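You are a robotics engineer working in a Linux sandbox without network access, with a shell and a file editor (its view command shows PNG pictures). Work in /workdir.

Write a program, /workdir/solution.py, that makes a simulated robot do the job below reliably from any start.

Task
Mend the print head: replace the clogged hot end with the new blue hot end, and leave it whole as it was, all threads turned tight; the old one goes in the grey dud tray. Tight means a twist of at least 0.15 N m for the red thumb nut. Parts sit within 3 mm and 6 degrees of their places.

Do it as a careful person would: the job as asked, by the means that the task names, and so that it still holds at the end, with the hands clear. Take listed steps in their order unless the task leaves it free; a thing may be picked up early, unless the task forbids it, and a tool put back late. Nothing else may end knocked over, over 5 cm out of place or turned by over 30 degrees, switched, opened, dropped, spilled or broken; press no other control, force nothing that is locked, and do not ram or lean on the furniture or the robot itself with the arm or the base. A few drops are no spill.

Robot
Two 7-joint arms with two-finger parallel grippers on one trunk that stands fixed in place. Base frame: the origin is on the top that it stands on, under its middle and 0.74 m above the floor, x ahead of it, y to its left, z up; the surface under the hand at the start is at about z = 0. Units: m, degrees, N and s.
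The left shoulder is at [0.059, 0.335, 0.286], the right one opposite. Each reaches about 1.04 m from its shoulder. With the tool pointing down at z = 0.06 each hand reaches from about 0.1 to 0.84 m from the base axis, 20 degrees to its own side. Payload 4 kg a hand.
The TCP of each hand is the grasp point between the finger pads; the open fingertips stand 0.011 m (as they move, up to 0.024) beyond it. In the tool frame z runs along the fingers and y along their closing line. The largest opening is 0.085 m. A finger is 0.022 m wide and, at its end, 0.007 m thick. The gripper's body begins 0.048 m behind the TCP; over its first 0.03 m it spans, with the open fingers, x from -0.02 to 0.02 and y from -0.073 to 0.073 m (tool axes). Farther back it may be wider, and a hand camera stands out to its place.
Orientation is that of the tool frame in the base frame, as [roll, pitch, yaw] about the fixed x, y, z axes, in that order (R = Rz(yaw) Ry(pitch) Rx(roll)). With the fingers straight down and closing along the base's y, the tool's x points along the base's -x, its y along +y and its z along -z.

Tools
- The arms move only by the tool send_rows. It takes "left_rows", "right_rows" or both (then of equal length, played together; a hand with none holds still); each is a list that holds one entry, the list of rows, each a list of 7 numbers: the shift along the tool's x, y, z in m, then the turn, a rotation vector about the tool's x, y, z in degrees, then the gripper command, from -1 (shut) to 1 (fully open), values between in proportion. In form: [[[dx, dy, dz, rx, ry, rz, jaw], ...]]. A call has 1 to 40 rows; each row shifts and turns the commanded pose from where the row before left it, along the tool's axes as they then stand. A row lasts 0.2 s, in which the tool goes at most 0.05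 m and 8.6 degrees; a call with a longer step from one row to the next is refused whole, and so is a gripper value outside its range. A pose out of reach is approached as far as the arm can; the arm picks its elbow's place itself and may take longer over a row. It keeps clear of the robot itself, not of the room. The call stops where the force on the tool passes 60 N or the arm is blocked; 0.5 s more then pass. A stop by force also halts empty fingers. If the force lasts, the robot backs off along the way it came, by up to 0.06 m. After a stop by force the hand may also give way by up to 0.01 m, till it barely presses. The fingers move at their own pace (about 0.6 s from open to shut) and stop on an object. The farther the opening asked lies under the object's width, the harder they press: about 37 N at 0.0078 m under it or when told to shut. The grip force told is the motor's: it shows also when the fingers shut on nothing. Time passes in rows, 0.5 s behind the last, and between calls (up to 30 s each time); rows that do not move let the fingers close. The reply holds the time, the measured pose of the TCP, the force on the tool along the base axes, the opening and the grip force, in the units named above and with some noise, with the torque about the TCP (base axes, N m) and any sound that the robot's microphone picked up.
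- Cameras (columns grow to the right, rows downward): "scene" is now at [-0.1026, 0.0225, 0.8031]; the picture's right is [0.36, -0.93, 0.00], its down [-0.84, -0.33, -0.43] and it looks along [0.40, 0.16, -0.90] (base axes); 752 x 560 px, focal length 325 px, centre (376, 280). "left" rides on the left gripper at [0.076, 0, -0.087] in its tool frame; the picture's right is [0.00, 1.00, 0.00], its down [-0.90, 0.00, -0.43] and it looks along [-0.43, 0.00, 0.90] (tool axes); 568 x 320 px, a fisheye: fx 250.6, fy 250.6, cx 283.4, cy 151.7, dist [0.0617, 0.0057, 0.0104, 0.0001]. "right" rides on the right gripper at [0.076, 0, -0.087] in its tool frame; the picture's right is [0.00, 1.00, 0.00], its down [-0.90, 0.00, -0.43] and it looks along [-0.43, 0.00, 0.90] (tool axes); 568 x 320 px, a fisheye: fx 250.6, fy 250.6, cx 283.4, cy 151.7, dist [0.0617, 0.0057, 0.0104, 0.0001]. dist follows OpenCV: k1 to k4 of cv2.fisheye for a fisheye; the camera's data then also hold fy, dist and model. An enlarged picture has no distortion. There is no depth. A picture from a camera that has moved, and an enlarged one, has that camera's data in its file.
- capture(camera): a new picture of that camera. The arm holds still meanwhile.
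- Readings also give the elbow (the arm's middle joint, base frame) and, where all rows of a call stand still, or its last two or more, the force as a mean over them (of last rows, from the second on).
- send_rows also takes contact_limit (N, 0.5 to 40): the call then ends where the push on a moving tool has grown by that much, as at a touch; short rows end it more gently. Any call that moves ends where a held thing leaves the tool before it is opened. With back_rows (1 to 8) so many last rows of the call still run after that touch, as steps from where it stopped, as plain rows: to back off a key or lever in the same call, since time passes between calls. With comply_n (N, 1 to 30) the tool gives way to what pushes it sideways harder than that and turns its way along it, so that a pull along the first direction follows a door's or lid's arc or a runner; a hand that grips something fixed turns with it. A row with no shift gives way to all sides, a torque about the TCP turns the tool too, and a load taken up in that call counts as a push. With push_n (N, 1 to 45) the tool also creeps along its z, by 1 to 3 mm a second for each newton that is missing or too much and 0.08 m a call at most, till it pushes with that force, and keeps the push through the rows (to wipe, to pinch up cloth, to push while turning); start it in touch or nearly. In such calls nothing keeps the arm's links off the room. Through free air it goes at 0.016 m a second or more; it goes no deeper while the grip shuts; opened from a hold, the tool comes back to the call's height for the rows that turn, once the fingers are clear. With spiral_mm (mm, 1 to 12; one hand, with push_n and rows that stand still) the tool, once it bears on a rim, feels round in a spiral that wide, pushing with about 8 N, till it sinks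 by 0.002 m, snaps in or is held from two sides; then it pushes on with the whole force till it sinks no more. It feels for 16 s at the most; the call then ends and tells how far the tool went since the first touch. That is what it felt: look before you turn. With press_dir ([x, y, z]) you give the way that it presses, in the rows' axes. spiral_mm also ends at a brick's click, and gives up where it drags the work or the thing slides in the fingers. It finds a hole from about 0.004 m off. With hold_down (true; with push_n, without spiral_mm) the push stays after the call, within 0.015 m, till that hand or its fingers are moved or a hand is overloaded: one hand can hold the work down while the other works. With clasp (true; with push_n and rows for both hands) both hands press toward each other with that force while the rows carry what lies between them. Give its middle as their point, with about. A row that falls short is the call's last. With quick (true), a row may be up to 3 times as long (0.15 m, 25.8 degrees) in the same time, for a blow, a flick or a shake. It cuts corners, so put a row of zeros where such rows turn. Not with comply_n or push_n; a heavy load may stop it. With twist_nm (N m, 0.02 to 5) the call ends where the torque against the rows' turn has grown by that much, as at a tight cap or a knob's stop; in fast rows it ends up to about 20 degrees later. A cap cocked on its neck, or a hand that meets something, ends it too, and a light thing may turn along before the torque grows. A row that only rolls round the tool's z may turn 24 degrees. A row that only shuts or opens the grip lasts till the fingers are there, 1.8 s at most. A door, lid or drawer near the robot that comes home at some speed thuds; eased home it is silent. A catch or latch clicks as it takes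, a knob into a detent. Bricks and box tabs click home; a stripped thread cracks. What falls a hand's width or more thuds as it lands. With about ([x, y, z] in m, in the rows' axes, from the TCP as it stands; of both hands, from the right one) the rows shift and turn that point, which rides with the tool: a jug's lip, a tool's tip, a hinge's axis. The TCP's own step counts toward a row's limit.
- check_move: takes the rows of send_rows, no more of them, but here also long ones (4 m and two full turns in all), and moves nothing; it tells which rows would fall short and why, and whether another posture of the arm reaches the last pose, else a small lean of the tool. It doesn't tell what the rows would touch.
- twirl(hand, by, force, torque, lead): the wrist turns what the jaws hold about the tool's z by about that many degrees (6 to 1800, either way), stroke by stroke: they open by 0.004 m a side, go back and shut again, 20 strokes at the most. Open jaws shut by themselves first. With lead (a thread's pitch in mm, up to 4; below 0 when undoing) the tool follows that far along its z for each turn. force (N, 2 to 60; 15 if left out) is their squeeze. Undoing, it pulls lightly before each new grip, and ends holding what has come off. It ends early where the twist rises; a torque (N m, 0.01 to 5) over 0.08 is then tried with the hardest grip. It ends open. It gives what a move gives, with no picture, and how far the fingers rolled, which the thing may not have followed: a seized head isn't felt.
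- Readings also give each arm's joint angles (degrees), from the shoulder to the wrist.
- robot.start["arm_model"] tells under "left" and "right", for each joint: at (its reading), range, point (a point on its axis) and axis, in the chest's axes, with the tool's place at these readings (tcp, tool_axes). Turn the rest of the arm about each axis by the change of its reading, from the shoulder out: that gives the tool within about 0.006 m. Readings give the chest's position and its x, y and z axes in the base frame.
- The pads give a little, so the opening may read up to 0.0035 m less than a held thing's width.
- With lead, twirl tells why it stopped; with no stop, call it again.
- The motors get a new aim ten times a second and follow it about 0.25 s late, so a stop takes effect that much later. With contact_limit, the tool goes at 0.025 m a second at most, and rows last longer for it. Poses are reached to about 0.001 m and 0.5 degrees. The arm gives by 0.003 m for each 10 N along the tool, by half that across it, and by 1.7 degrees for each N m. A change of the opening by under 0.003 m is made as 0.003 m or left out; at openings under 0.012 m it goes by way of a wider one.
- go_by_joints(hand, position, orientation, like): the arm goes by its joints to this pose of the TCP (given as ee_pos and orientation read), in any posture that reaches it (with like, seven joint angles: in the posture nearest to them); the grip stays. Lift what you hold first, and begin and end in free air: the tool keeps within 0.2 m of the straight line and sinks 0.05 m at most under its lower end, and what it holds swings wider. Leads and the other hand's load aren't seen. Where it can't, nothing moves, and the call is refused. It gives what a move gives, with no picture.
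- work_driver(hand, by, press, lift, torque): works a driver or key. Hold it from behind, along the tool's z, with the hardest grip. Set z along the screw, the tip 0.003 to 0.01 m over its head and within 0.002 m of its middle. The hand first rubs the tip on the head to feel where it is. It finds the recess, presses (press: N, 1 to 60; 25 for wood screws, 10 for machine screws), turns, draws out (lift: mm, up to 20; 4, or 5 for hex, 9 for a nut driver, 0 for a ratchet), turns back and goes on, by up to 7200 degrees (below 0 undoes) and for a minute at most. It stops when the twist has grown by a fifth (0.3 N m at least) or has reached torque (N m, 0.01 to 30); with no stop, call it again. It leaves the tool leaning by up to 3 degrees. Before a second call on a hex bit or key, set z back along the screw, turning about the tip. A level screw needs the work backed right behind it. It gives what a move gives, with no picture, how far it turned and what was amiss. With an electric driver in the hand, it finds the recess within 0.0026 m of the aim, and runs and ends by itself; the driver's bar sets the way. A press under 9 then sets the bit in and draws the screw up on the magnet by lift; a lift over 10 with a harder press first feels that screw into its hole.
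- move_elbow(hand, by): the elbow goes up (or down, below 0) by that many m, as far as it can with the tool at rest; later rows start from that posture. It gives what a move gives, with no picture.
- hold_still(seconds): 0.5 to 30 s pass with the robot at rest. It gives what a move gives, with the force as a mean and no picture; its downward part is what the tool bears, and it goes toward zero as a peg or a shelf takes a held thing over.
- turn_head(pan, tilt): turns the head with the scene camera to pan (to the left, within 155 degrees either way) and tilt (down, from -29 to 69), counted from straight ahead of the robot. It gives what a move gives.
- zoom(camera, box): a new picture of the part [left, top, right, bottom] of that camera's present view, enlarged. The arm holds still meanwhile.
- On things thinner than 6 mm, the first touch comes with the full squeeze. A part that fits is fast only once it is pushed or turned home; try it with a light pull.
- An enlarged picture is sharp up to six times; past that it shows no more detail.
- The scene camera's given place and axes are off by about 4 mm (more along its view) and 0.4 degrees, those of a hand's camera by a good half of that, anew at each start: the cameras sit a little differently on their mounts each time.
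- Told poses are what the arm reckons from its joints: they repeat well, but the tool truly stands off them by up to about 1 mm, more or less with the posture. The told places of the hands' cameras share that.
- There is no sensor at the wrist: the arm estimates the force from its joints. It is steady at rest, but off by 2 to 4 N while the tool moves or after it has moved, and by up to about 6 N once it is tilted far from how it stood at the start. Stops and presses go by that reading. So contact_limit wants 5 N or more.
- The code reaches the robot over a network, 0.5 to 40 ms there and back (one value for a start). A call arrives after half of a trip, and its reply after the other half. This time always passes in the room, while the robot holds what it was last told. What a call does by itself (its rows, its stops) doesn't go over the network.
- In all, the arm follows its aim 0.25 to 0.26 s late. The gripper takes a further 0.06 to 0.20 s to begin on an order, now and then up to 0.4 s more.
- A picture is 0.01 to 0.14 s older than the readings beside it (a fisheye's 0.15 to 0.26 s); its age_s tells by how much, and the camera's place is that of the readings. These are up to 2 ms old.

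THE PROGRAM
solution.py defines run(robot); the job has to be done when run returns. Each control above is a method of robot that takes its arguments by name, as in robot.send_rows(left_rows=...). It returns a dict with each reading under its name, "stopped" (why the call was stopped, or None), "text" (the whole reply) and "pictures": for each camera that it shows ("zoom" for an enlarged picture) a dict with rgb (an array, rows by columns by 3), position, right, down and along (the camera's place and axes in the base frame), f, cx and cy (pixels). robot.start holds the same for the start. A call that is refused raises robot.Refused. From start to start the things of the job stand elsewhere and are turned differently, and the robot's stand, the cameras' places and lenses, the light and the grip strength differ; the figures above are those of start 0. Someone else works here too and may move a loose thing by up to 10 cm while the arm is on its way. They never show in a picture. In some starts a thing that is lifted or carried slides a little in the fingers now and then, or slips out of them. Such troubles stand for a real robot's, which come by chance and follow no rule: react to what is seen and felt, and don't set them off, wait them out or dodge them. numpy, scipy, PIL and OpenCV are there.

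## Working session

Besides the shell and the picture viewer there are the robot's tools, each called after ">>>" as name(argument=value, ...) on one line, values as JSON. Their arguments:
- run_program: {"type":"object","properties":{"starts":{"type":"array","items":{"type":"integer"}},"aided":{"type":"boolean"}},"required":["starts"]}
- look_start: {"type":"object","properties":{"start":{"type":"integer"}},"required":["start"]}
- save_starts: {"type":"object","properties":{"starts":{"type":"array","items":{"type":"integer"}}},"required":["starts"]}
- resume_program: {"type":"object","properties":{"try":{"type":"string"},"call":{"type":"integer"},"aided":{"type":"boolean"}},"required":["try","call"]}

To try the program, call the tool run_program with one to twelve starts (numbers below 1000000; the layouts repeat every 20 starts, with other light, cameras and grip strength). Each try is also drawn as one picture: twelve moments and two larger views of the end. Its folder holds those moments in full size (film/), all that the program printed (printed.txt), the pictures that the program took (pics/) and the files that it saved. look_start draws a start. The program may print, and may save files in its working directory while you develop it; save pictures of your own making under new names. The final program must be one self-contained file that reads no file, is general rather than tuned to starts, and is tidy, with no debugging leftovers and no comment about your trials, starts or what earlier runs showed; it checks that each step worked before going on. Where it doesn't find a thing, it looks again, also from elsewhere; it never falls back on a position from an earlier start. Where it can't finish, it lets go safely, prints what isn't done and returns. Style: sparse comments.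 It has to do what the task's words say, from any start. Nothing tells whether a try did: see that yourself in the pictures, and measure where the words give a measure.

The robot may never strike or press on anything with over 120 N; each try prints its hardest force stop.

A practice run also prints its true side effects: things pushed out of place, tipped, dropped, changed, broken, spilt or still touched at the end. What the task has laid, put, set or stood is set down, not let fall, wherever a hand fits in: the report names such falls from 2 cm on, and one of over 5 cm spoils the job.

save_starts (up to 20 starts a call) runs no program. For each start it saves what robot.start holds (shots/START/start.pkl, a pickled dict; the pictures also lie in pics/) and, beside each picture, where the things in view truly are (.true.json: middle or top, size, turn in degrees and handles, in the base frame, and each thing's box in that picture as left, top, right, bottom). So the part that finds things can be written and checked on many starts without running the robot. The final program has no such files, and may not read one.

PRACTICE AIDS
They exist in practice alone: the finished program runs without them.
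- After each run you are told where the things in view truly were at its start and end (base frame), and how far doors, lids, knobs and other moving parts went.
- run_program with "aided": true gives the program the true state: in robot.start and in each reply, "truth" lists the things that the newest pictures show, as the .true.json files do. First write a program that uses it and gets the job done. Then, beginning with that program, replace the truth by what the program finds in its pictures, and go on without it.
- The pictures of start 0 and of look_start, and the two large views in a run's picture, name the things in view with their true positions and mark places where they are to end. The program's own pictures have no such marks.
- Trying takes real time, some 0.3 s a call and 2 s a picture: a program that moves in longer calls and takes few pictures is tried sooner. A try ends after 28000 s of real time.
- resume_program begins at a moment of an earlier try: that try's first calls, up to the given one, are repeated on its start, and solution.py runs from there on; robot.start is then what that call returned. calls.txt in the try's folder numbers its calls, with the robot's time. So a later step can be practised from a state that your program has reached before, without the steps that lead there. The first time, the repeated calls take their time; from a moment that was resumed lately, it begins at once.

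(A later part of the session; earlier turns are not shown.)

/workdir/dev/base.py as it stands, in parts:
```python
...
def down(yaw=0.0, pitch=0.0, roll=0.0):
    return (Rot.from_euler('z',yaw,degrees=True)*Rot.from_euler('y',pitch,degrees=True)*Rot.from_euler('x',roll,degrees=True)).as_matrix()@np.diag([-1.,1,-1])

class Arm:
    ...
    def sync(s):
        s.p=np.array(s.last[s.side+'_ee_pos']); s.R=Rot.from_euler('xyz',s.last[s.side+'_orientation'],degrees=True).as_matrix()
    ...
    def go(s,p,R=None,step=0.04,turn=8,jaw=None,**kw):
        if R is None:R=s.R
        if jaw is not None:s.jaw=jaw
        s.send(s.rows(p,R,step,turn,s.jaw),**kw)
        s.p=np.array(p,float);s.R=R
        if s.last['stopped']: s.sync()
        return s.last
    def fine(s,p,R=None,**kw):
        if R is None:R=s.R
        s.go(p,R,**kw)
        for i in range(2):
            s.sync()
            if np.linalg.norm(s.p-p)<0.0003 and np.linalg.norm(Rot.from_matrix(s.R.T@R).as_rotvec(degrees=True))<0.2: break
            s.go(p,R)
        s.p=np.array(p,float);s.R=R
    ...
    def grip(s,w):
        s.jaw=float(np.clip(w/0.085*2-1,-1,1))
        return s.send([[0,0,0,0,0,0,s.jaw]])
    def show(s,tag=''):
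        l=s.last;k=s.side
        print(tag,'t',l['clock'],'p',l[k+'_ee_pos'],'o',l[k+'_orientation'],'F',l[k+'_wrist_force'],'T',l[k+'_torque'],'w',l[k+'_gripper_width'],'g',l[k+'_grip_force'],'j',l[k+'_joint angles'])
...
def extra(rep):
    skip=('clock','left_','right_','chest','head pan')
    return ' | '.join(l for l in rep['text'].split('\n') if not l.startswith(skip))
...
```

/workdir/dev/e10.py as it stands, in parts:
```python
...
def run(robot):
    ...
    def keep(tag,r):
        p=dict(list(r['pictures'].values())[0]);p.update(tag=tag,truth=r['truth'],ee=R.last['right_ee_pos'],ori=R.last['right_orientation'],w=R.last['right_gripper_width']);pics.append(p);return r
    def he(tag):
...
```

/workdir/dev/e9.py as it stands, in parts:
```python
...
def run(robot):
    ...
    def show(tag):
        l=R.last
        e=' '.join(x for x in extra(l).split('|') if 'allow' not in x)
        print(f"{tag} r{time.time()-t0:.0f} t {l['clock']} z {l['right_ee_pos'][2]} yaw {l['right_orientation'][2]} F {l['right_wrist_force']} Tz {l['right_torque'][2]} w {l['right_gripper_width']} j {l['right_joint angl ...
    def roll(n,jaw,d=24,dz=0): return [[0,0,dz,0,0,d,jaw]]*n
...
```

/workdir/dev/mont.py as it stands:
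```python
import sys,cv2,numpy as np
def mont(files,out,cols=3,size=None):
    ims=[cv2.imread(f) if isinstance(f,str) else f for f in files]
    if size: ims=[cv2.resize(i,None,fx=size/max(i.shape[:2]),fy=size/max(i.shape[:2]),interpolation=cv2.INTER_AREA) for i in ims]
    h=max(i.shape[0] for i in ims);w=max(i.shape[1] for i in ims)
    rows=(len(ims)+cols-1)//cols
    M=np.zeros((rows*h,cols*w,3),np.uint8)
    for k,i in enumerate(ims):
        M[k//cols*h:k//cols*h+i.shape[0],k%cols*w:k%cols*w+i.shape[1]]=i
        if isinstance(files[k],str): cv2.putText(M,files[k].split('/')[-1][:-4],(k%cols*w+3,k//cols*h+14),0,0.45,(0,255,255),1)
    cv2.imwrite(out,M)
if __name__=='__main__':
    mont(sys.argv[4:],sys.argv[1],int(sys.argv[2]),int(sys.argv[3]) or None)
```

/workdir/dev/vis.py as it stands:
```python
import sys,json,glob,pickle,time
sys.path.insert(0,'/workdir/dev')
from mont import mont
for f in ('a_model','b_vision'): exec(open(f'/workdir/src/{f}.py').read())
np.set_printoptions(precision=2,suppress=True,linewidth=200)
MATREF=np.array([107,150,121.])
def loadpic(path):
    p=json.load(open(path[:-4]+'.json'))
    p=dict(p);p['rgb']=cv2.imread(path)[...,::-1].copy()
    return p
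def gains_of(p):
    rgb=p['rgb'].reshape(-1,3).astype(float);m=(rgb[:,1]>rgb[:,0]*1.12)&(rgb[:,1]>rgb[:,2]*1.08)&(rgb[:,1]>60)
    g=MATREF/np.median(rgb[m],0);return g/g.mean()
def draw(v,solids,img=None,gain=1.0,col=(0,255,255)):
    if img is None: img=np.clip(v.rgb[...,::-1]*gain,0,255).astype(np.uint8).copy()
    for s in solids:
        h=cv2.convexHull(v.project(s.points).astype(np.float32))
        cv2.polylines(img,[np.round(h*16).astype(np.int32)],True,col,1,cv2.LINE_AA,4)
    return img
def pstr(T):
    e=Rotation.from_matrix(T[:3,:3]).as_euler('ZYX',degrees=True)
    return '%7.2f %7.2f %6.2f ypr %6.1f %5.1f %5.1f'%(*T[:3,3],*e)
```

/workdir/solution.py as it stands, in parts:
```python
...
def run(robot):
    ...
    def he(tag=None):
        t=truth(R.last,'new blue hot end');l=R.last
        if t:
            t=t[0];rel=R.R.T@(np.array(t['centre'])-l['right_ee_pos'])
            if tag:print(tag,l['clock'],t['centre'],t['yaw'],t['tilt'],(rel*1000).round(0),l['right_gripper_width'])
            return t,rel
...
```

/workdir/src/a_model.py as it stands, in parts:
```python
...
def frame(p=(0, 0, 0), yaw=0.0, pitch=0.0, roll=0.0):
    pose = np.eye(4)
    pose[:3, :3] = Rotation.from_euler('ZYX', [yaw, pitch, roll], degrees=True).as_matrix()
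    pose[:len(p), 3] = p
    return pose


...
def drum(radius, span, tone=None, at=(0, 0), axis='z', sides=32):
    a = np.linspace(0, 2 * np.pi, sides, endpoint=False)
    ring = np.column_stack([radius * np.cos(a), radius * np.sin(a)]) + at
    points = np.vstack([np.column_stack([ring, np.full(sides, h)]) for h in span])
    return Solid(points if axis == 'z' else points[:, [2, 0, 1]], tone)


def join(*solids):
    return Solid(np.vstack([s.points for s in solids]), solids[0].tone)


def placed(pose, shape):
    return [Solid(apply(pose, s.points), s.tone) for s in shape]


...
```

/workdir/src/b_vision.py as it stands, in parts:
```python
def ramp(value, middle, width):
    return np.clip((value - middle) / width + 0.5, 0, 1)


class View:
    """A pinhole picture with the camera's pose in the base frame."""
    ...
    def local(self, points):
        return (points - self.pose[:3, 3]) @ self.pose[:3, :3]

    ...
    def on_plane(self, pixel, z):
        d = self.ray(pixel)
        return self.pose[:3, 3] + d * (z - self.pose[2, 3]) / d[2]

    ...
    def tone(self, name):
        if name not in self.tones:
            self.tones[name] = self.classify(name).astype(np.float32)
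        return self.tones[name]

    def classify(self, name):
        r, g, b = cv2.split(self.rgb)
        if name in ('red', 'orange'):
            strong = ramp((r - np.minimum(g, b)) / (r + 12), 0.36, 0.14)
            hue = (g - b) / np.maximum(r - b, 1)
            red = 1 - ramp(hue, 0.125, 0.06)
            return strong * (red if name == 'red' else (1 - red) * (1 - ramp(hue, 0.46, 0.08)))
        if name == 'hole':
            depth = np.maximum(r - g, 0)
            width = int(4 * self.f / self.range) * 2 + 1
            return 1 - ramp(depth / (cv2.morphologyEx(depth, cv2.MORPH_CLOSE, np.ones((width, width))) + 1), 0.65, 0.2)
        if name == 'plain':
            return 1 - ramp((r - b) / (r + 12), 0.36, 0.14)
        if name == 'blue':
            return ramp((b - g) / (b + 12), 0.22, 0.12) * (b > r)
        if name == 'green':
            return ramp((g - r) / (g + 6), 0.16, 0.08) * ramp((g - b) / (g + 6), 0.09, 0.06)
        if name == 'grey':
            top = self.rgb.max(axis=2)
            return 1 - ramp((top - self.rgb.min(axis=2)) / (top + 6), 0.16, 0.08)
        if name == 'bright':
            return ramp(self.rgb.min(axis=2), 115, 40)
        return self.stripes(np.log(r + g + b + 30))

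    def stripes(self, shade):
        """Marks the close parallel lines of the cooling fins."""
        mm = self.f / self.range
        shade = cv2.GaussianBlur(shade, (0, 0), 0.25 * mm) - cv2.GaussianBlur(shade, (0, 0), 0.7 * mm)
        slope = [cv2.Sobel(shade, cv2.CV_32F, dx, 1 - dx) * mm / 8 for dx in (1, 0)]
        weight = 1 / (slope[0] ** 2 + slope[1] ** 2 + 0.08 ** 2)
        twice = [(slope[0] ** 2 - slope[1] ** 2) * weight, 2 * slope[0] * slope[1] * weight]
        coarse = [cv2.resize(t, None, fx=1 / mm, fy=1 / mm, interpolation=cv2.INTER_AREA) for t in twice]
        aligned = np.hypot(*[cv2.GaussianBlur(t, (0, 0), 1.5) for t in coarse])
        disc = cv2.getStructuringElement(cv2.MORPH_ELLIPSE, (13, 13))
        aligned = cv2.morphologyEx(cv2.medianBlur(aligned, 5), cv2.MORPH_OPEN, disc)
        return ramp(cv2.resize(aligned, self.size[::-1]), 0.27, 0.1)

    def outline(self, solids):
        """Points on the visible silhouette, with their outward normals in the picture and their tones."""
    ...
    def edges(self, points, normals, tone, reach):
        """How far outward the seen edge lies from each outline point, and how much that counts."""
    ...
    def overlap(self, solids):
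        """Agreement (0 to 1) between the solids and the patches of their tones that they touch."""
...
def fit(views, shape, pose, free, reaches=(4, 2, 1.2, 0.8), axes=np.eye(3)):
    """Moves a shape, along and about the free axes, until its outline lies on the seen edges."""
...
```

View /workdir/v/a.png

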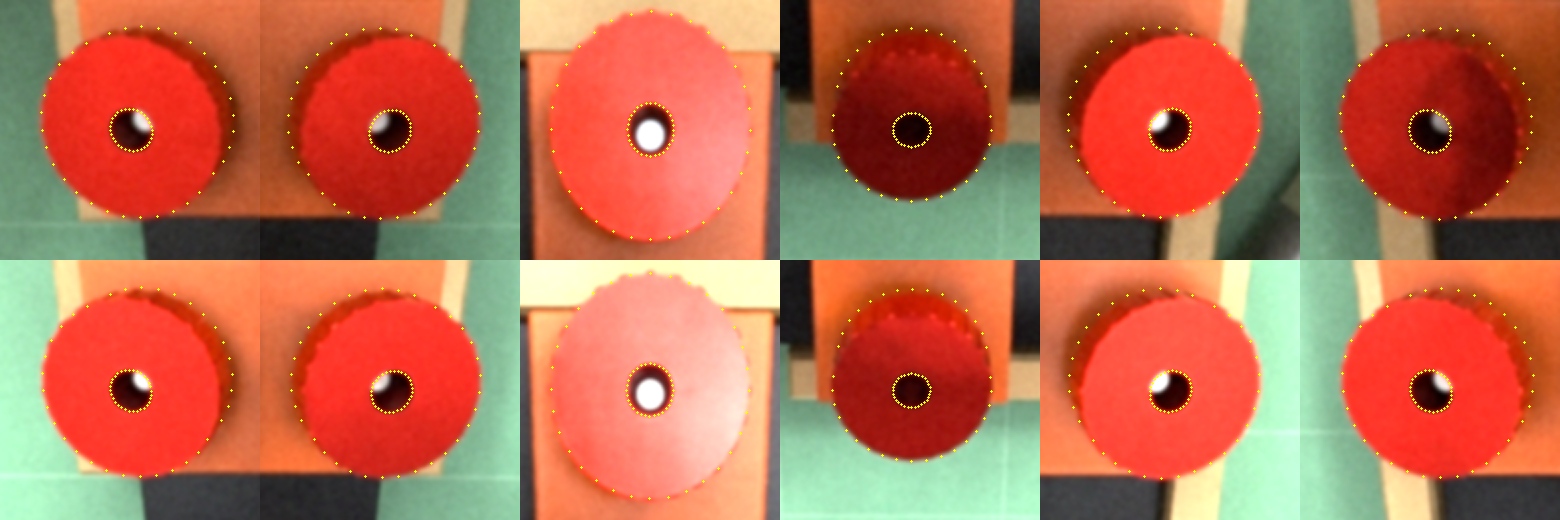

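```bash
cd /workdir; cat > dev/e13.py <<'E'
def run(robot):
    L=Arm(robot,'left');R=Arm(robot,'right')
    L.go([0.34,0.50,0.38],down())
    def chk(tag,poses,full=False):
        rows=[];p,Rm=R.p,R.R
        for q,yaw,pitch in poses:
            Rn=down(yaw,pitch);rows.append([*map(float,Rm.T@(np.array(q)-p)),*map(float,Rot.from_matrix(Rm.T@Rn).as_rotvec(degrees=True)),1.0]);p,Rm=np.array(q),Rn
        r=robot.check_move(right_rows=[rows])
        if full: print({k:v for k,v in r.items() if k not in('pictures','truth')})
        else: print(tag,r['text'][:330].replace('\n',' | '))
    R.go([0.28,-0.07,0.25],down(-90));R.sync();R.show('a')
    chk('ok',[([0.3,-0.07,0.15],-90,0)],True)
    chk('s5',[([0.235,-0.07,0.145],-180,0)])
    chk('near',[([0.2,-0.25,0.06],-90,0)])
    for y in (0,30,60): chk('yaw%d'%y,[([0.37,-0.33,0.1],-45,0),([0.37,-0.33,0.05],y,0)])
    for y in (0,-45,-90,-135,-180,-225,-270):
        for pt in (55,-30): chk('tilt %d %d'%(y,pt),[([0.33,-0.15,0.1],(y-90)/2,0),([0.33,-0.15,0.1],y,0),([0.33,-0.15,0.04],y,pt)])
    r=R.go([0.235,-0.07,0.145],down(-180));print(extra(r)[:400]);R.show('s5');R.sync()
    for p,y in (([0.3,-0.2,0.12],-180),([0.37,-0.33,0.12],-90),([0.37,-0.33,0.12],0),([0.46,-0.2,0.12],0),([0.22,-0.12,0.12],0),([0.38,0.25,0.12],-90),([0.22,0.0,0.12],-90),([0.3,-0.22,0.07],-90)):
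        r=R.go(p,down(y));R.sync();print(p,y,R.p,'j',r['right_joint angles'],'j7-yaw+az',round(r['right_joint angles'][6]-y+np.degrees(np.arctan2(p[1]+.335,p[0]-.059))),'fell' if 'short' in r['text'] else '')
    R.grip(0.030);R.fine(np.array([0.22,-0.12,0.06]))
    for step in (0.001,0.002,0.005):
        R.go([0.22,-0.15,0.045]);R.sync();r=R.go([0.22,-0.15,0.025],step=step,contact_limit=5);print(step,r['clock'],r['right_ee_pos'],r['right_wrist_force'],r['stopped']);r=robot.hold_still(seconds=0.5);print('  ',r['right_ee_pos'],r['right_wrist_force'])
    R.go([0.3,-0.22,0.2])
E
cat dev/base.py dev/e13.py > solution.py
```

```text
(no output)
```

>>> run_program(starts=[5])

```text
start 5: the program ran to its end; ended at 46 s after 45 calls; force stops 0; side effects: none; picture: runs/015_start5/film.png
truly, at the start (base frame, m): new blue hot end middle [0.295, -0.218, 0.021], turned -179.0 degrees; orange fan shroud middle [0.269, -0.07, 0.054], turned -90.0 degrees; red thumb nut middle [0.28, -0.03, 0.065], turned -90.0 degrees; red thumb nut middle [0.28, -0.11, 0.065], turned -90.0 degrees; clogged hot end middle [0.276, -0.07, 0.041], turned -90.0 degrees; dud tray top [0.335, 0.105, 0.014], turned -90.0 degrees; print head leaflet middle [0.568, -0.051, 0.133], turned -92.0 degrees; grey dud tray middle [0.335, 0.105, 0.023], turned -90.0 degrees; print head carriage middle [0.296, -0.07, 0.044], turned -90.0 degrees; print head board middle [0.3, -0.07, 0.015], turned -90.0 degrees
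truly, at the end (base frame, m): new blue hot end middle [0.295, -0.218, 0.021], turned -179.0 degrees; orange fan shroud middle [0.269, -0.07, 0.054], turned -90.0 degrees; red thumb nut middle [0.28, -0.03, 0.065], turned -90.0 degrees; red thumb nut middle [0.28, -0.11, 0.065], turned -90.0 degrees; clogged hot end middle [0.276, -0.07, 0.041], turned -90.0 degrees; dud tray top [0.335, 0.105, 0.014], turned -90.0 degrees; print head carriage middle [0.296, -0.07, 0.044], turned -90.0 degrees; print head board middle [0.3, -0.07, 0.015], turned -90.0 degrees; print head leaflet middle [0.568, -0.051, 0.133], turned -92.0 degrees; grey dud tray middle [0.335, 0.105, 0.023], turned -90.0 degrees
ld fall short: row 3 (row 3: joint 4 at its end (1 is at the shoulder); short by 0.037 m and 34.0 degrees; no clear posture reaches the last pose from here; it does with the tool turned by [-6.0, -11.0, -9.0] degrees about the base axes)
tilt -180 -30 every row is in reach
tilt -225 55 every row is in reach
tilt -225 -30 every row is in reach
tilt -270 55 every row is in reach
tilt -270 -30 every row is in reach
right joints allow a turn about the tool's z of: [20.0, -320.0]
s5 t 10.7 p [0.235, -0.0704, 0.1442] o [-179.9, 0.1, -0.1] F [1.4, 0.3, 0.1] T [-0.01, 0.19, -0.03] w 0.0851 g 0.1 j [113.7, 39.3, 87.8, 126.2, -46.1, 61.7, -0.3]
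[0.3, -0.2, 0.12] -180 [ 0.2999 -0.1991  0.12  ] j [85.8, 33.1, 82.1, 134.6, -45.2, 50.5, 27.6] j7-yaw+az 237 
[0.37, -0.33, 0.12] -90 [ 0.3709 -0.3299  0.1203] j [39.1, 22.9, 50.6, 128.1, -27.3, 40.2, 121.1] j7-yaw+az 212 
[0.37, -0.33, 0.12] 0 [ 0.3694 -0.3296  0.1207] j [-6.9, 17.9, -8.5, 127.1, 4.9, 35.0, 174.6] j7-yaw+az 176 
[0.46, -0.2, 0.12] 0 [ 0.4608 -0.1995  0.1191] j [6.4, 30.2, -16.0, 106.3, 10.9, 45.3, 152.0] j7-yaw+az 171 
[0.22, -0.12, 0.12] 0 [ 0.2191 -0.1201  0.1206] j [34.9, 14.4, -20.9, 134.2, 9.6, 32.6, 116.7] j7-yaw+az 170 
[0.38, 0.25, 0.12] -90 [0.38   0.2491 0.1197] j [62.5, 58.2, 4.8, 46.3, -4.3, 75.9, 31.2] j7-yaw+az 182 
[0.22, 0.0, 0.12] -90 [0.2197 0.0007 0.1188] j [67.3, 23.3, 4.2, 117.6, -2.5, 38.9, 28.3] j7-yaw+az 183 
[0.3, -0.22, 0.07] -90 [ 0.2997 -0.2204  0.071 ] j [26.7, 21.9, 2.9, 138.3, -2.8, 19.8, 68.5] j7-yaw+az 184 
stopped row 14 (right hand): the force on the tool changed by as mu
0.001 36.2 [0.2203, -0.1502, 0.0338] [1.0, -0.5, 2.0] stopped in row 14 (right hand): the force on the tool changed by as much as was asked; the commanded pose now lies on the row's line, as far along as the tool got
   [0.2203, -0.1502, 0.0338] [1.0, -0.7, 1.9]
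stopped row 8 (right hand): the force on the tool changed by as muc
0.002 40.0 [0.2205, -0.15, 0.0337] [2.2, 0.0, 2.0] stopped in row 8 (right hand): the force on the tool changed by as much as was asked; the commanded pose now lies on the row's line, as far along as the tool got
   [0.2205, -0.15, 0.0337] [2.1, -0.3, 1.8]
stopped row 5 (right hand): the force on the tool changed by as muc
0.005 43.2 [0.2201, -0.1503, 0.0338] [1.7, -0.5, 1.8] stopped in row 5 (right hand): the force on the tool changed by as much as was asked; the commanded pose now lies on the row's line, as far along as the tool got
   [0.2201, -0.1503, 0.0338] [1.7, -0.6, 1.5]
```

```bash
cd /workdir; head -26 runs/015_start5/printed.txt | cut -c1-330
```

```text
a t 7.7 p [0.2803, -0.0698, 0.2501] o [179.8, 0.4, 89.8] F [2.7, -1.0, 0.0] T [0.32, 0.33, -0.17] w 0.0851 g 0.1 j [107.8, 15.7, 72.4, 110.1, -15.9, 66.0, 60.4]
{'stopped': None, 'text': 'every row is in reach', 'every row is in reach': ''}
s5 every row is in reach
near right hand would fall short: row 1 (row 1: joint 4 at its end (1 is at the shoulder); short by 0.079 m and 0.0 degrees; no clear posture reaches the last pose from here; it does with the tool turned by [0.0, 15.0, 0.0] degrees about the base axes)
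yaw0 every row is in reach
yaw30 every row is in reach
yaw60 every row is in reach
tilt 0 55 every row is in reach
tilt 0 -30 right hand would fall short: row 3 (row 3: joint 4, 7 at its end (1 is at the shoulder); short by 0.016 m and 8.0 degrees; no clear posture reaches the last pose from here; it does with the tool turned by [-13.0, 0.0, -7.0] degrees about the base axes)
tilt -45 55 every row is in reach
tilt -45 -30 every row is in reach
tilt -90 55 every row is in reach
tilt -90 -30 every row is in reach
tilt -135 55 right hand would fall short: row 3 (row 3: joint 4 at its end (1 is at the shoulder); short by 0.041 m and 37.0 degrees; no clear posture reaches the last pose from here; it does with the tool turned by [12.0, 12.0, 25.0] degrees about the base axes)
tilt -135 -30 every row is in reach
tilt -180 55 right hand would fall short: row 3 (row 3: joint 4 at its end (1 is at the shoulder); short by 0.037 m and 34.0 degrees; no clear posture reaches the last pose from here; it does with the tool turned by [-6.0, -11.0, -9.0] degrees about the base axes)
tilt -180 -30 every row is in reach
tilt -225 55 every row is in reach
tilt -225 -30 every row is in reach
tilt -270 55 every row is in reach
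tilt -270 -30 every row is in reach
right joints allow a turn about the tool's z of: [20.0, -320.0]
s5 t 10.7 p [0.235, -0.0704, 0.1442] o [-179.9, 0.1, -0.1] F [1.4, 0.3, 0.1] T [-0.01, 0.19, -0.03] w 0.0851 g 0.1 j [113.7, 39.3, 87.8, 126.2, -46.1, 61.7, -0.3]
[0.3, -0.2, 0.12] -180 [ 0.2999 -0.1991  0.12  ] j [85.8, 33.1, 82.1, 134.6, -45.2, 50.5, 27.6] j7-yaw+az 237 
[0.37, -0.33, 0.12] -90 [ 0.3709 -0.3299  0.1203] j [39.1, 22.9, 50.6, 128.1, -27.3, 40.2, 121.1] j7-yaw+az 212 
[0.37, -0.33, 0.12] 0 [ 0.3694 -0.3296  0.1207] j [-6.9, 17.9, -8.5, 127.1, 4.9, 35.0, 174.6] j7-yaw+az 176 
```

```bash
cd /workdir; cat > /tmp/t3.py <<'E'
exec(open('/workdir/dev/vis.py').read())
def twist(v):
    T=np.eye(4);T[:3,3]=v[:3];T[:3,:3]=Rotation.from_rotvec(v[3:6],degrees=True).as_matrix();return T
CAL=pickle.load(open('/tmp/cal.pkl','rb'))
CARR=[box((-42,74),(-52,52),(22,26)),box((-51,-43),(-31,31),(10,31)),box((75,83),(-31,31),(10,31)),box((-20,52),(53,61),(10,31)),box((-20,52),(-61,-53),(10,31)),
 box((32,74),(-21,21),(26,64)),drum(10,(26,36),at=(60,38)),drum(10,(26,36),at=(60,-38)),box((-120,160),(-290,290),(0,10))]
ims=[]
d=pickle.load(open('runs/012_start16/data.pkl','rb'));x=CAL[16];g=gains_of(d[0])
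for p in d[1:4]:
    v=View(p,twist(x),g);ims.append(draw(v,placed(frame(x[6:8],x[8]),CARR),gain=1.3))
# nut head height
g0=gains_of(loadpic('runs/008_start0/pics/130_zoom.png'))
def score(v,shape,P):
    e=[];w=[]
    for pts,n,t,sp in v.outline(placed(P,shape)):
        if t=='fins':continue
        m,ww=v.edges(pts,n,t,0.8);e+=list(m);w+=list(ww)
    e=np.array(e);w=np.array(w);return np.sqrt((np.minimum(e*e,.1)*w).sum()/w.sum()),(e*w).sum()/w.sum()
for f in ('008_start0/pics/191','005_start0/pics/038','005_start0/pics/056'):
    v=View(loadpic(f'runs/{f}_zoom.png'),gains=g0);v.range=130
    n,l,st,c=cv2.connectedComponentsWithStats((v.tone('red')>.5).astype(np.uint8));k=1+st[1:,4].argmax()
    P0=frame(v.on_plane(c[k],21))
    for h in (9,10,11,12):
        sh=[drum(12,(6-h,6),'red')];P=fit([v],sh,P0,(1,1,1,0,0,0));Q=fit([v],[drum(2.8,(6,6),'hole')],P,SHIFT,(1.2,.8))
        print(f,h,pstr(P),'%.3f %.3f'%score(v,sh,P),'hole',(Q-P)[:2,3])
# block chamfer
def block(c): return join(*[box((-30+a,-18-a),(-11+b,11-b),(-11+e,11-e),'blue') for a,b,e in((0,c,c),(c,0,c),(c,c,0))])
for s in (3,16,8,11):
    d=pickle.load(open(f'runs/012_start{s}/data.pkl','rb'));x=CAL[s];g=gains_of(d[0])
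    for k in (4,5):
        p=d[k];t=[t for t in p['truth'] if t['name']=='new blue hot end'][0]
        v=View(p,twist(x),g);T=frame(np.array(t['centre'])*1000,t['yaw']+90)@frame((4,0,0));v.range=v.local(T[:3,3])[2]
        out=''
        for c in (0.01,0.5,0.8,1.2):
            sh=[NEW_END[0],block(c)]+NEW_END[2:]
            P=fit([v],sh,T,(1,1,1,0,0,1));D=np.linalg.inv(T)@P
            out+=' | c%.1f d %s rms %.3f ov %.2f'%(c,D[:3,3],score(v,sh,P)[0],v.overlap(placed(P,sh)))
            if c==0.8 and k==5 and s!=8: ims.append(draw(v,placed(P,sh),gain=1.6))
        print(s,k,out)
mont(ims,'v/a.png',3,None)
E
python3 /tmp/t3.py
```

```text
008_start0/pics/191 9  251.97  -77.55   7.98 ypr    0.0   0.0   0.0 0.234 0.004 hole [0.04 1.6 ]
008_start0/pics/191 10  252.00  -78.78   6.26 ypr    0.0   0.0   0.0 0.247 -0.021 hole [0.02 1.86]
008_start0/pics/191 11  252.09  -80.34   4.16 ypr    0.0   0.0   0.0 0.244 -0.035 hole [-0.06  2.24]
008_start0/pics/191 12  252.03  -81.16   3.02 ypr    0.0   0.0   0.0 0.244 -0.019 hole [-0.01  2.43]
005_start0/pics/038 9  249.83  -61.30   7.78 ypr    0.0   0.0   0.0 0.237 -0.055 hole [ 0.13 -2.22]
005_start0/pics/038 10  249.82  -59.88   6.31 ypr    0.0   0.0   0.0 0.235 -0.065 hole [ 0.1  -2.56]
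005_start0/pics/038 11  249.81  -58.55   4.93 ypr    0.0   0.0   0.0 0.236 -0.043 hole [ 0.04 -2.88]
005_start0/pics/038 12  249.78  -57.24   3.51 ypr    0.0   0.0   0.0 0.232 -0.034 hole [-0.01 -3.08]
005_start0/pics/056 9  259.37 -129.78   8.90 ypr    0.0   0.0   0.0 0.226 -0.016 hole [-1.86  0.03]
005_start0/pics/056 10  260.36 -129.79   7.85 ypr    0.0   0.0   0.0 0.243 -0.024 hole [-2.1   0.04]
005_start0/pics/056 11  261.43 -129.73   6.68 ypr    0.0   0.0   0.0 0.238 -0.023 hole [-2.35 -0.02]
005_start0/pics/056 12  262.54 -129.73   5.44 ypr    0.0   0.0   0.0 0.248 -0.011 hole [-2.59 -0.01]Traceback (most recent call last):
  File "/tmp/t3.py", line 36, in <module>
    P=fit([v],sh,T,(1,1,1,0,0,1));D=np.linalg.inv(T)@P
  File "<string>", line 163, in fit
  File "<string>", line 120, in edges
  File "<string>", line 49, in tone
  File "<string>", line 74, in classify
  File "<string>", line 86, in stripes
cv2.error: OpenCV(4.12.0) /io/opencv/modules/imgproc/src/median_blur.simd.hpp:887: error: (-210:Unsupported format or combination of formats)  in function 'medianBlur'
```

View /workdir/v/a.png

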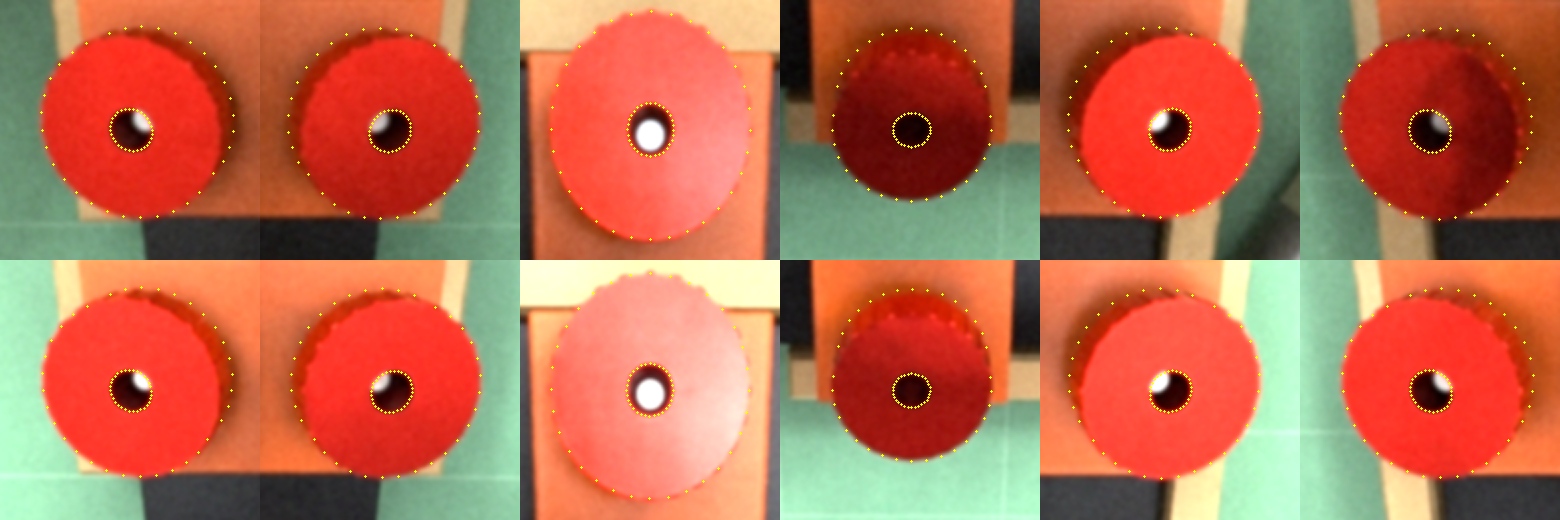

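```bash
cd /workdir; sed -i 's/mm = self.f \/ self.range$/mm = float(self.f \/ self.range)/' src/b_vision.py; cat > /tmp/t4.py <<'E'
exec(open('/workdir/dev/vis.py').read())
g0=gains_of(loadpic('runs/008_start0/pics/130_zoom.png'))
ims=[]
for f in ('008_start0/pics/191','005_start0/pics/038','008_start0/pics/201'):
    v=View(loadpic(f'runs/{f}_zoom.png'),gains=g0);v.range=130
    n,l,st,c=cv2.connectedComponentsWithStats((v.tone('red')>.5).astype(np.uint8));k=1+st[1:,4].argmax()
    P0=frame(v.on_plane(c[k],21 if '201' not in f else 100))
    sh=[drum(12,(-4,6),'red')];P=fit([v],sh,P0,(1,1,1,0,0,0))
    ims+=[draw(v,placed(P,sh),gain=2),(np.dstack([v.tone('hole')*.4,v.tone('orange'),v.tone('red')])*255).astype(np.uint8)]
    u,w=c[k].astype(int)
    print(f,[v.rgb[w+dv,u+20].round() for dv in range(-90,100,15)])
mont(ims,'v/a.png',4,400)
E
python3 /tmp/t4.py
```

```text
008_start0/pics/191 [array([46., 21., 14.], dtype=float32), array([46., 20., 12.], dtype=float32), array([70., 10.,  6.], dtype=float32), array([61.,  7.,  5.], dtype=float32), array([50.,  5.,  3.], dtype=float32), array([50.,  4.,  2.], dtype=float32), array([37.,  4.,  4.], dtype=float32), array([54.,  6.,  4.], dtype=float32), array([53.,  5.,  3.], dtype=float32), array([55.,  6.,  4.], dtype=float32), array([55.,  5.,  4.], dtype=float32), array([59., 65., 54.], dtype=float32), array([55., 77., 62.], dtype=float32)]
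005_start0/pics/038 [array([29.,  8.,  4.], dtype=float32), array([66.,  7.,  4.], dtype=float32), array([67.,  7.,  4.], dtype=float32), array([73.,  9.,  5.], dtype=float32), array([86., 11.,  7.], dtype=float32), array([93., 15., 10.], dtype=float32), array([6., 0., 0.], dtype=float32), array([17.,  1.,  0.], dtype=float32), array([100.,  17.,  10.], dtype=float32), array([104.,  18.,  12.], dtype=float32), array([108.,  20.,  13.], dtype=float32), array([110.,  20.,  14.], dtype=float32), array([ 86., 120.,  96.], dtype=float32)]
008_start0/pics/201 [array([61., 12.,  9.], dtype=float32), array([56., 11.,  8.], dtype=float32), array([35.,  2.,  1.], dtype=float32), array([37.,  3.,  2.], dtype=float32), array([40.,  3.,  2.], dtype=float32), array([43.,  4.,  2.], dtype=float32), array([45.,  3.,  3.], dtype=float32), array([20.,  0.,  0.], dtype=float32), array([23.,  1.,  1.], dtype=float32), array([53.,  5.,  3.], dtype=float32), array([56.,  6.,  5.], dtype=float32), array([57.,  6.,  4.], dtype=float32), array([58.,  6.,  4.], dtype=float32)]
```

View /workdir/v/a.png

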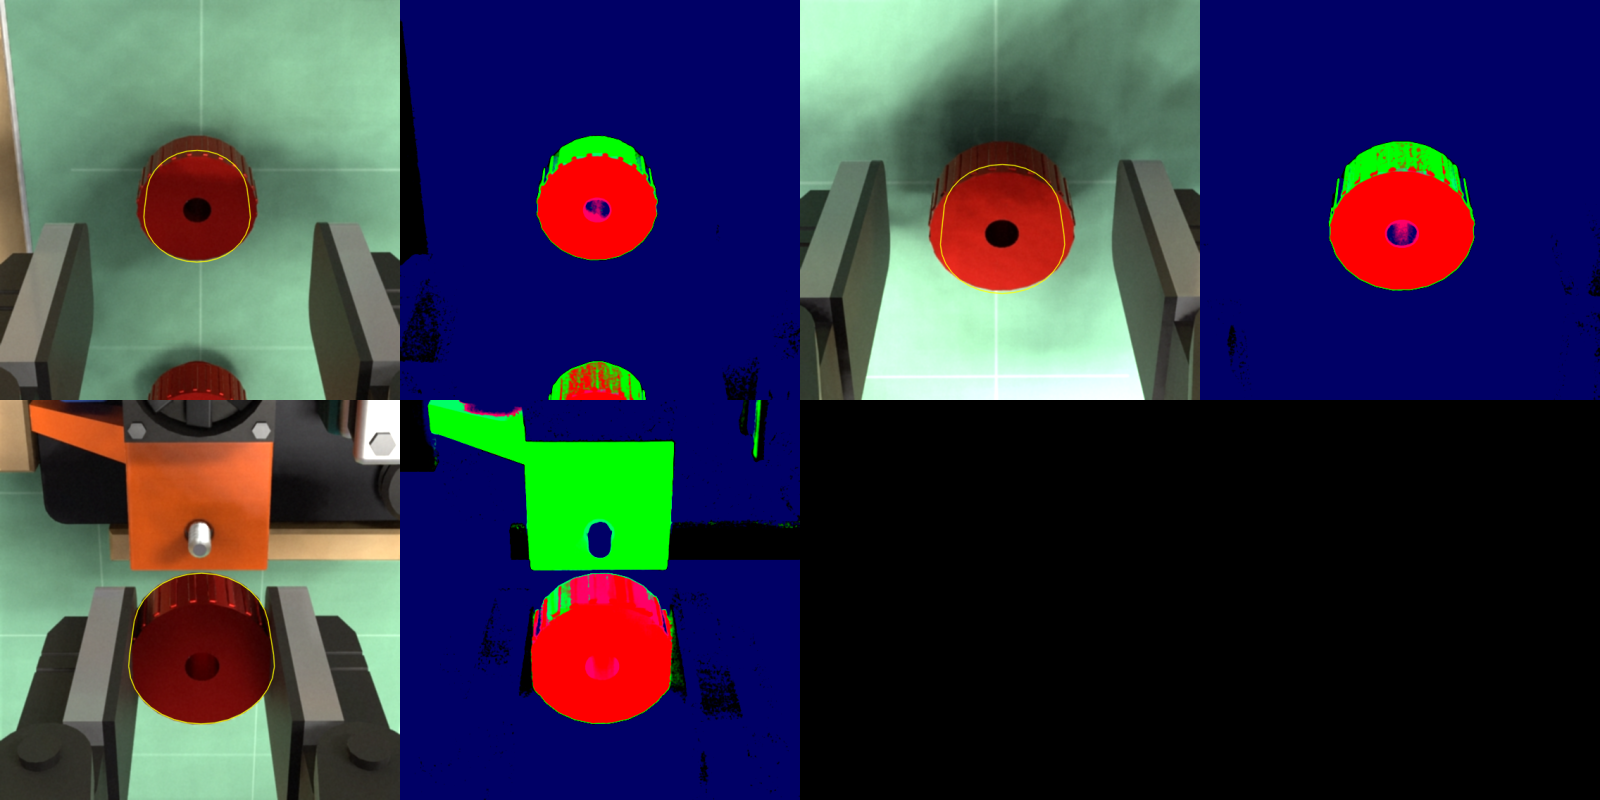

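```bash
cd /workdir; python3 - <<'E'
s=open('src/b_vision.py').read()
old=s[s.index("        if name in ('red', 'orange'):"):s.index("        if name == 'hole':")]
new='''        if name in ('red', 'orange'):
            hue = (g - b) / np.maximum(r - b, 1)
            warm = ramp((r - np.minimum(g, b)) / (r + 12), 0.36, 0.14) * (1 - ramp(hue, 0.46, 0.08))
            orange = ramp(hue, 0.125, 0.06)
            # A nut's glossy flank mirrors the mat and looks dark orange.
            return warm * (orange if name == 'orange' else 1 - orange * ramp(g, 34, 8))
'''
open('src/b_vision.py','w').write(s.replace(old,new))
s=open('dev/vis.py').read()
s=s.replace("MATREF=np.array([107,150,121.])","MATREF=np.array([86,120,97.])").replace("return g/g.mean()","return g")
open('dev/vis.py','w').write(s)
E
python3 - <<'E'
exec(open('/workdir/dev/vis.py').read())
print(gains_of(loadpic('runs/008_start0/pics/130_zoom.png')),gains_of(loadpic('runs/002_start0/pics/008_zoom.png')))
E
sed -i "s#g0=gains_of(loadpic('runs/008_start0/pics/130_zoom.png'))#g0=gains_of(loadpic('runs/002_start0/pics/008_zoom.png'))#" /tmp/t3.py /tmp/t4.py; python3 /tmp/t3.py
```

```text
[1.13 1.21 1.26] [1.02 1.1  1.17]
008_start0/pics/191 9  251.95  -67.55  22.53 ypr    0.0   0.0   0.0 0.073 0.005 hole [ 0.01 -0.22]
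008_start0/pics/191 10  251.96  -68.44  21.29 ypr    0.0   0.0   0.0 0.081 0.012 hole [ 0.01 -0.03]
008_start0/pics/191 11  251.96  -69.41  19.93 ypr    0.0   0.0   0.0 0.121 0.025 hole [0.02 0.17]
008_start0/pics/191 12  251.96  -70.48  18.38 ypr    0.0   0.0   0.0 0.148 0.043 hole [0.02 0.36]
005_start0/pics/038 9  250.23  -74.63  22.60 ypr    0.0   0.0   0.0 0.093 -0.000 hole [-0.    0.27]
005_start0/pics/038 10  250.21  -73.49  21.39 ypr    0.0   0.0   0.0 0.068 0.005 hole [0.   0.02]
005_start0/pics/038 11  250.19  -72.28  20.07 ypr    0.0   0.0   0.0 0.122 0.025 hole [-0.   -0.23]
005_start0/pics/038 12  250.14  -70.82  18.41 ypr    0.0   0.0   0.0 0.144 0.035 hole [ 0.02 -0.47]
005_start0/pics/056 9  247.64 -129.87  22.44 ypr    0.0   0.0   0.0 0.090 0.001 hole [0.25 0.  ]
005_start0/pics/056 10  248.71 -129.87  21.27 ypr    0.0   0.0   0.0 0.078 0.006 hole [0.03 0.01]
005_start0/pics/056 11  249.84 -129.87  20.01 ypr    0.0   0.0   0.0 0.130 0.033 hole [-0.21  0.02]
005_start0/pics/056 12  251.24 -129.83  18.38 ypr    0.0   0.0   0.0 0.153 0.054 hole [-0.45 -0.  ]
3 4  | c0.0 d [ 0.87 -0.82 -3.84] rms 0.060 ov 0.87 | c0.5 d [ 0.42 -0.83 -2.78] rms 0.064 ov 0.88 | c0.8 d [ 0.17 -0.84 -2.6 ] rms 0.071 ov 0.88 | c1.2 d [-0.29 -0.82 -1.7 ] rms 0.053 ov 0.88
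3 5  | c0.0 d [ 0.66 -1.07 -2.06] rms 0.092 ov 0.67 | c0.5 d [ 0.09 -1.14 -1.32] rms 0.081 ov 0.67 | c0.8 d [-0.14 -1.08 -1.19] rms 0.100 ov 0.67 | c1.2 d [-0.67 -1.1  -0.52] rms 0.072 ov 0.66
16 4  | c0.0 d [ 2.31  1.15 -4.09] rms 0.058 ov 0.87 | c0.5 d [ 1.88  1.11 -3.19] rms 0.063 ov 0.88 | c0.8 d [ 1.61  1.1  -2.82] rms 0.079 ov 0.88 | c1.2 d [ 1.15  1.1  -1.87] rms 0.040 ov 0.88
16 5  | c0.0 d [ 2.33  0.74 -2.57] rms 0.104 ov 0.65 | c0.5 d [ 1.82  0.71 -2.01] rms 0.110 ov 0.65 | c0.8 d [ 1.54  0.63 -1.8 ] rms 0.116 ov 0.64 | c1.2 d [ 0.98  0.75 -1.  ] rms 0.088 ov 0.65
8 4  | c0.0 d [ 0.5   0.52 -3.89] rms 0.050 ov 0.87 | c0.5 d [-0.    0.55 -2.8 ] rms 0.055 ov 0.88 | c0.8 d [-0.23  0.52 -2.51] rms 0.066 ov 0.88 | c1.2 d [-0.69  0.51 -1.65] rms 0.040 ov 0.89
8 5  | c0.0 d [ 0.85  0.71 -2.03] rms 0.096 ov 0.68 | c0.5 d [ 0.28  0.7  -1.3 ] rms 0.095 ov 0.68 | c0.8 d [ 0.05  0.69 -1.23] rms 0.103 ov 0.67 | c1.2 d [-0.47  0.72 -0.58] rms 0.082 ov 0.66
11 4  | c0.0 d [-2.51 -0.77 -6.14] rms 0.149 ov 0.87 | c0.5 d [-1.97 -0.76 -4.8 ] rms 0.128 ov 0.88 | c0.8 d [-1.62 -0.8  -3.9 ] rms 0.108 ov 0.88 | c1.2 d [-1.28 -0.79 -2.9 ] rms 0.091 ov 0.89
11 5  | c0.0 d [-5.99 -1.24 -7.85] rms 0.166 ov 0.63 | c0.5 d [-5.4  -1.19 -6.75] rms 0.179 ov 0.64 | c0.8 d [-4.97 -1.14 -5.99] rms 0.171 ov 0.65 | c1.2 d [-3.92 -1.08 -4.49] rms 0.130 ov 0.66
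```

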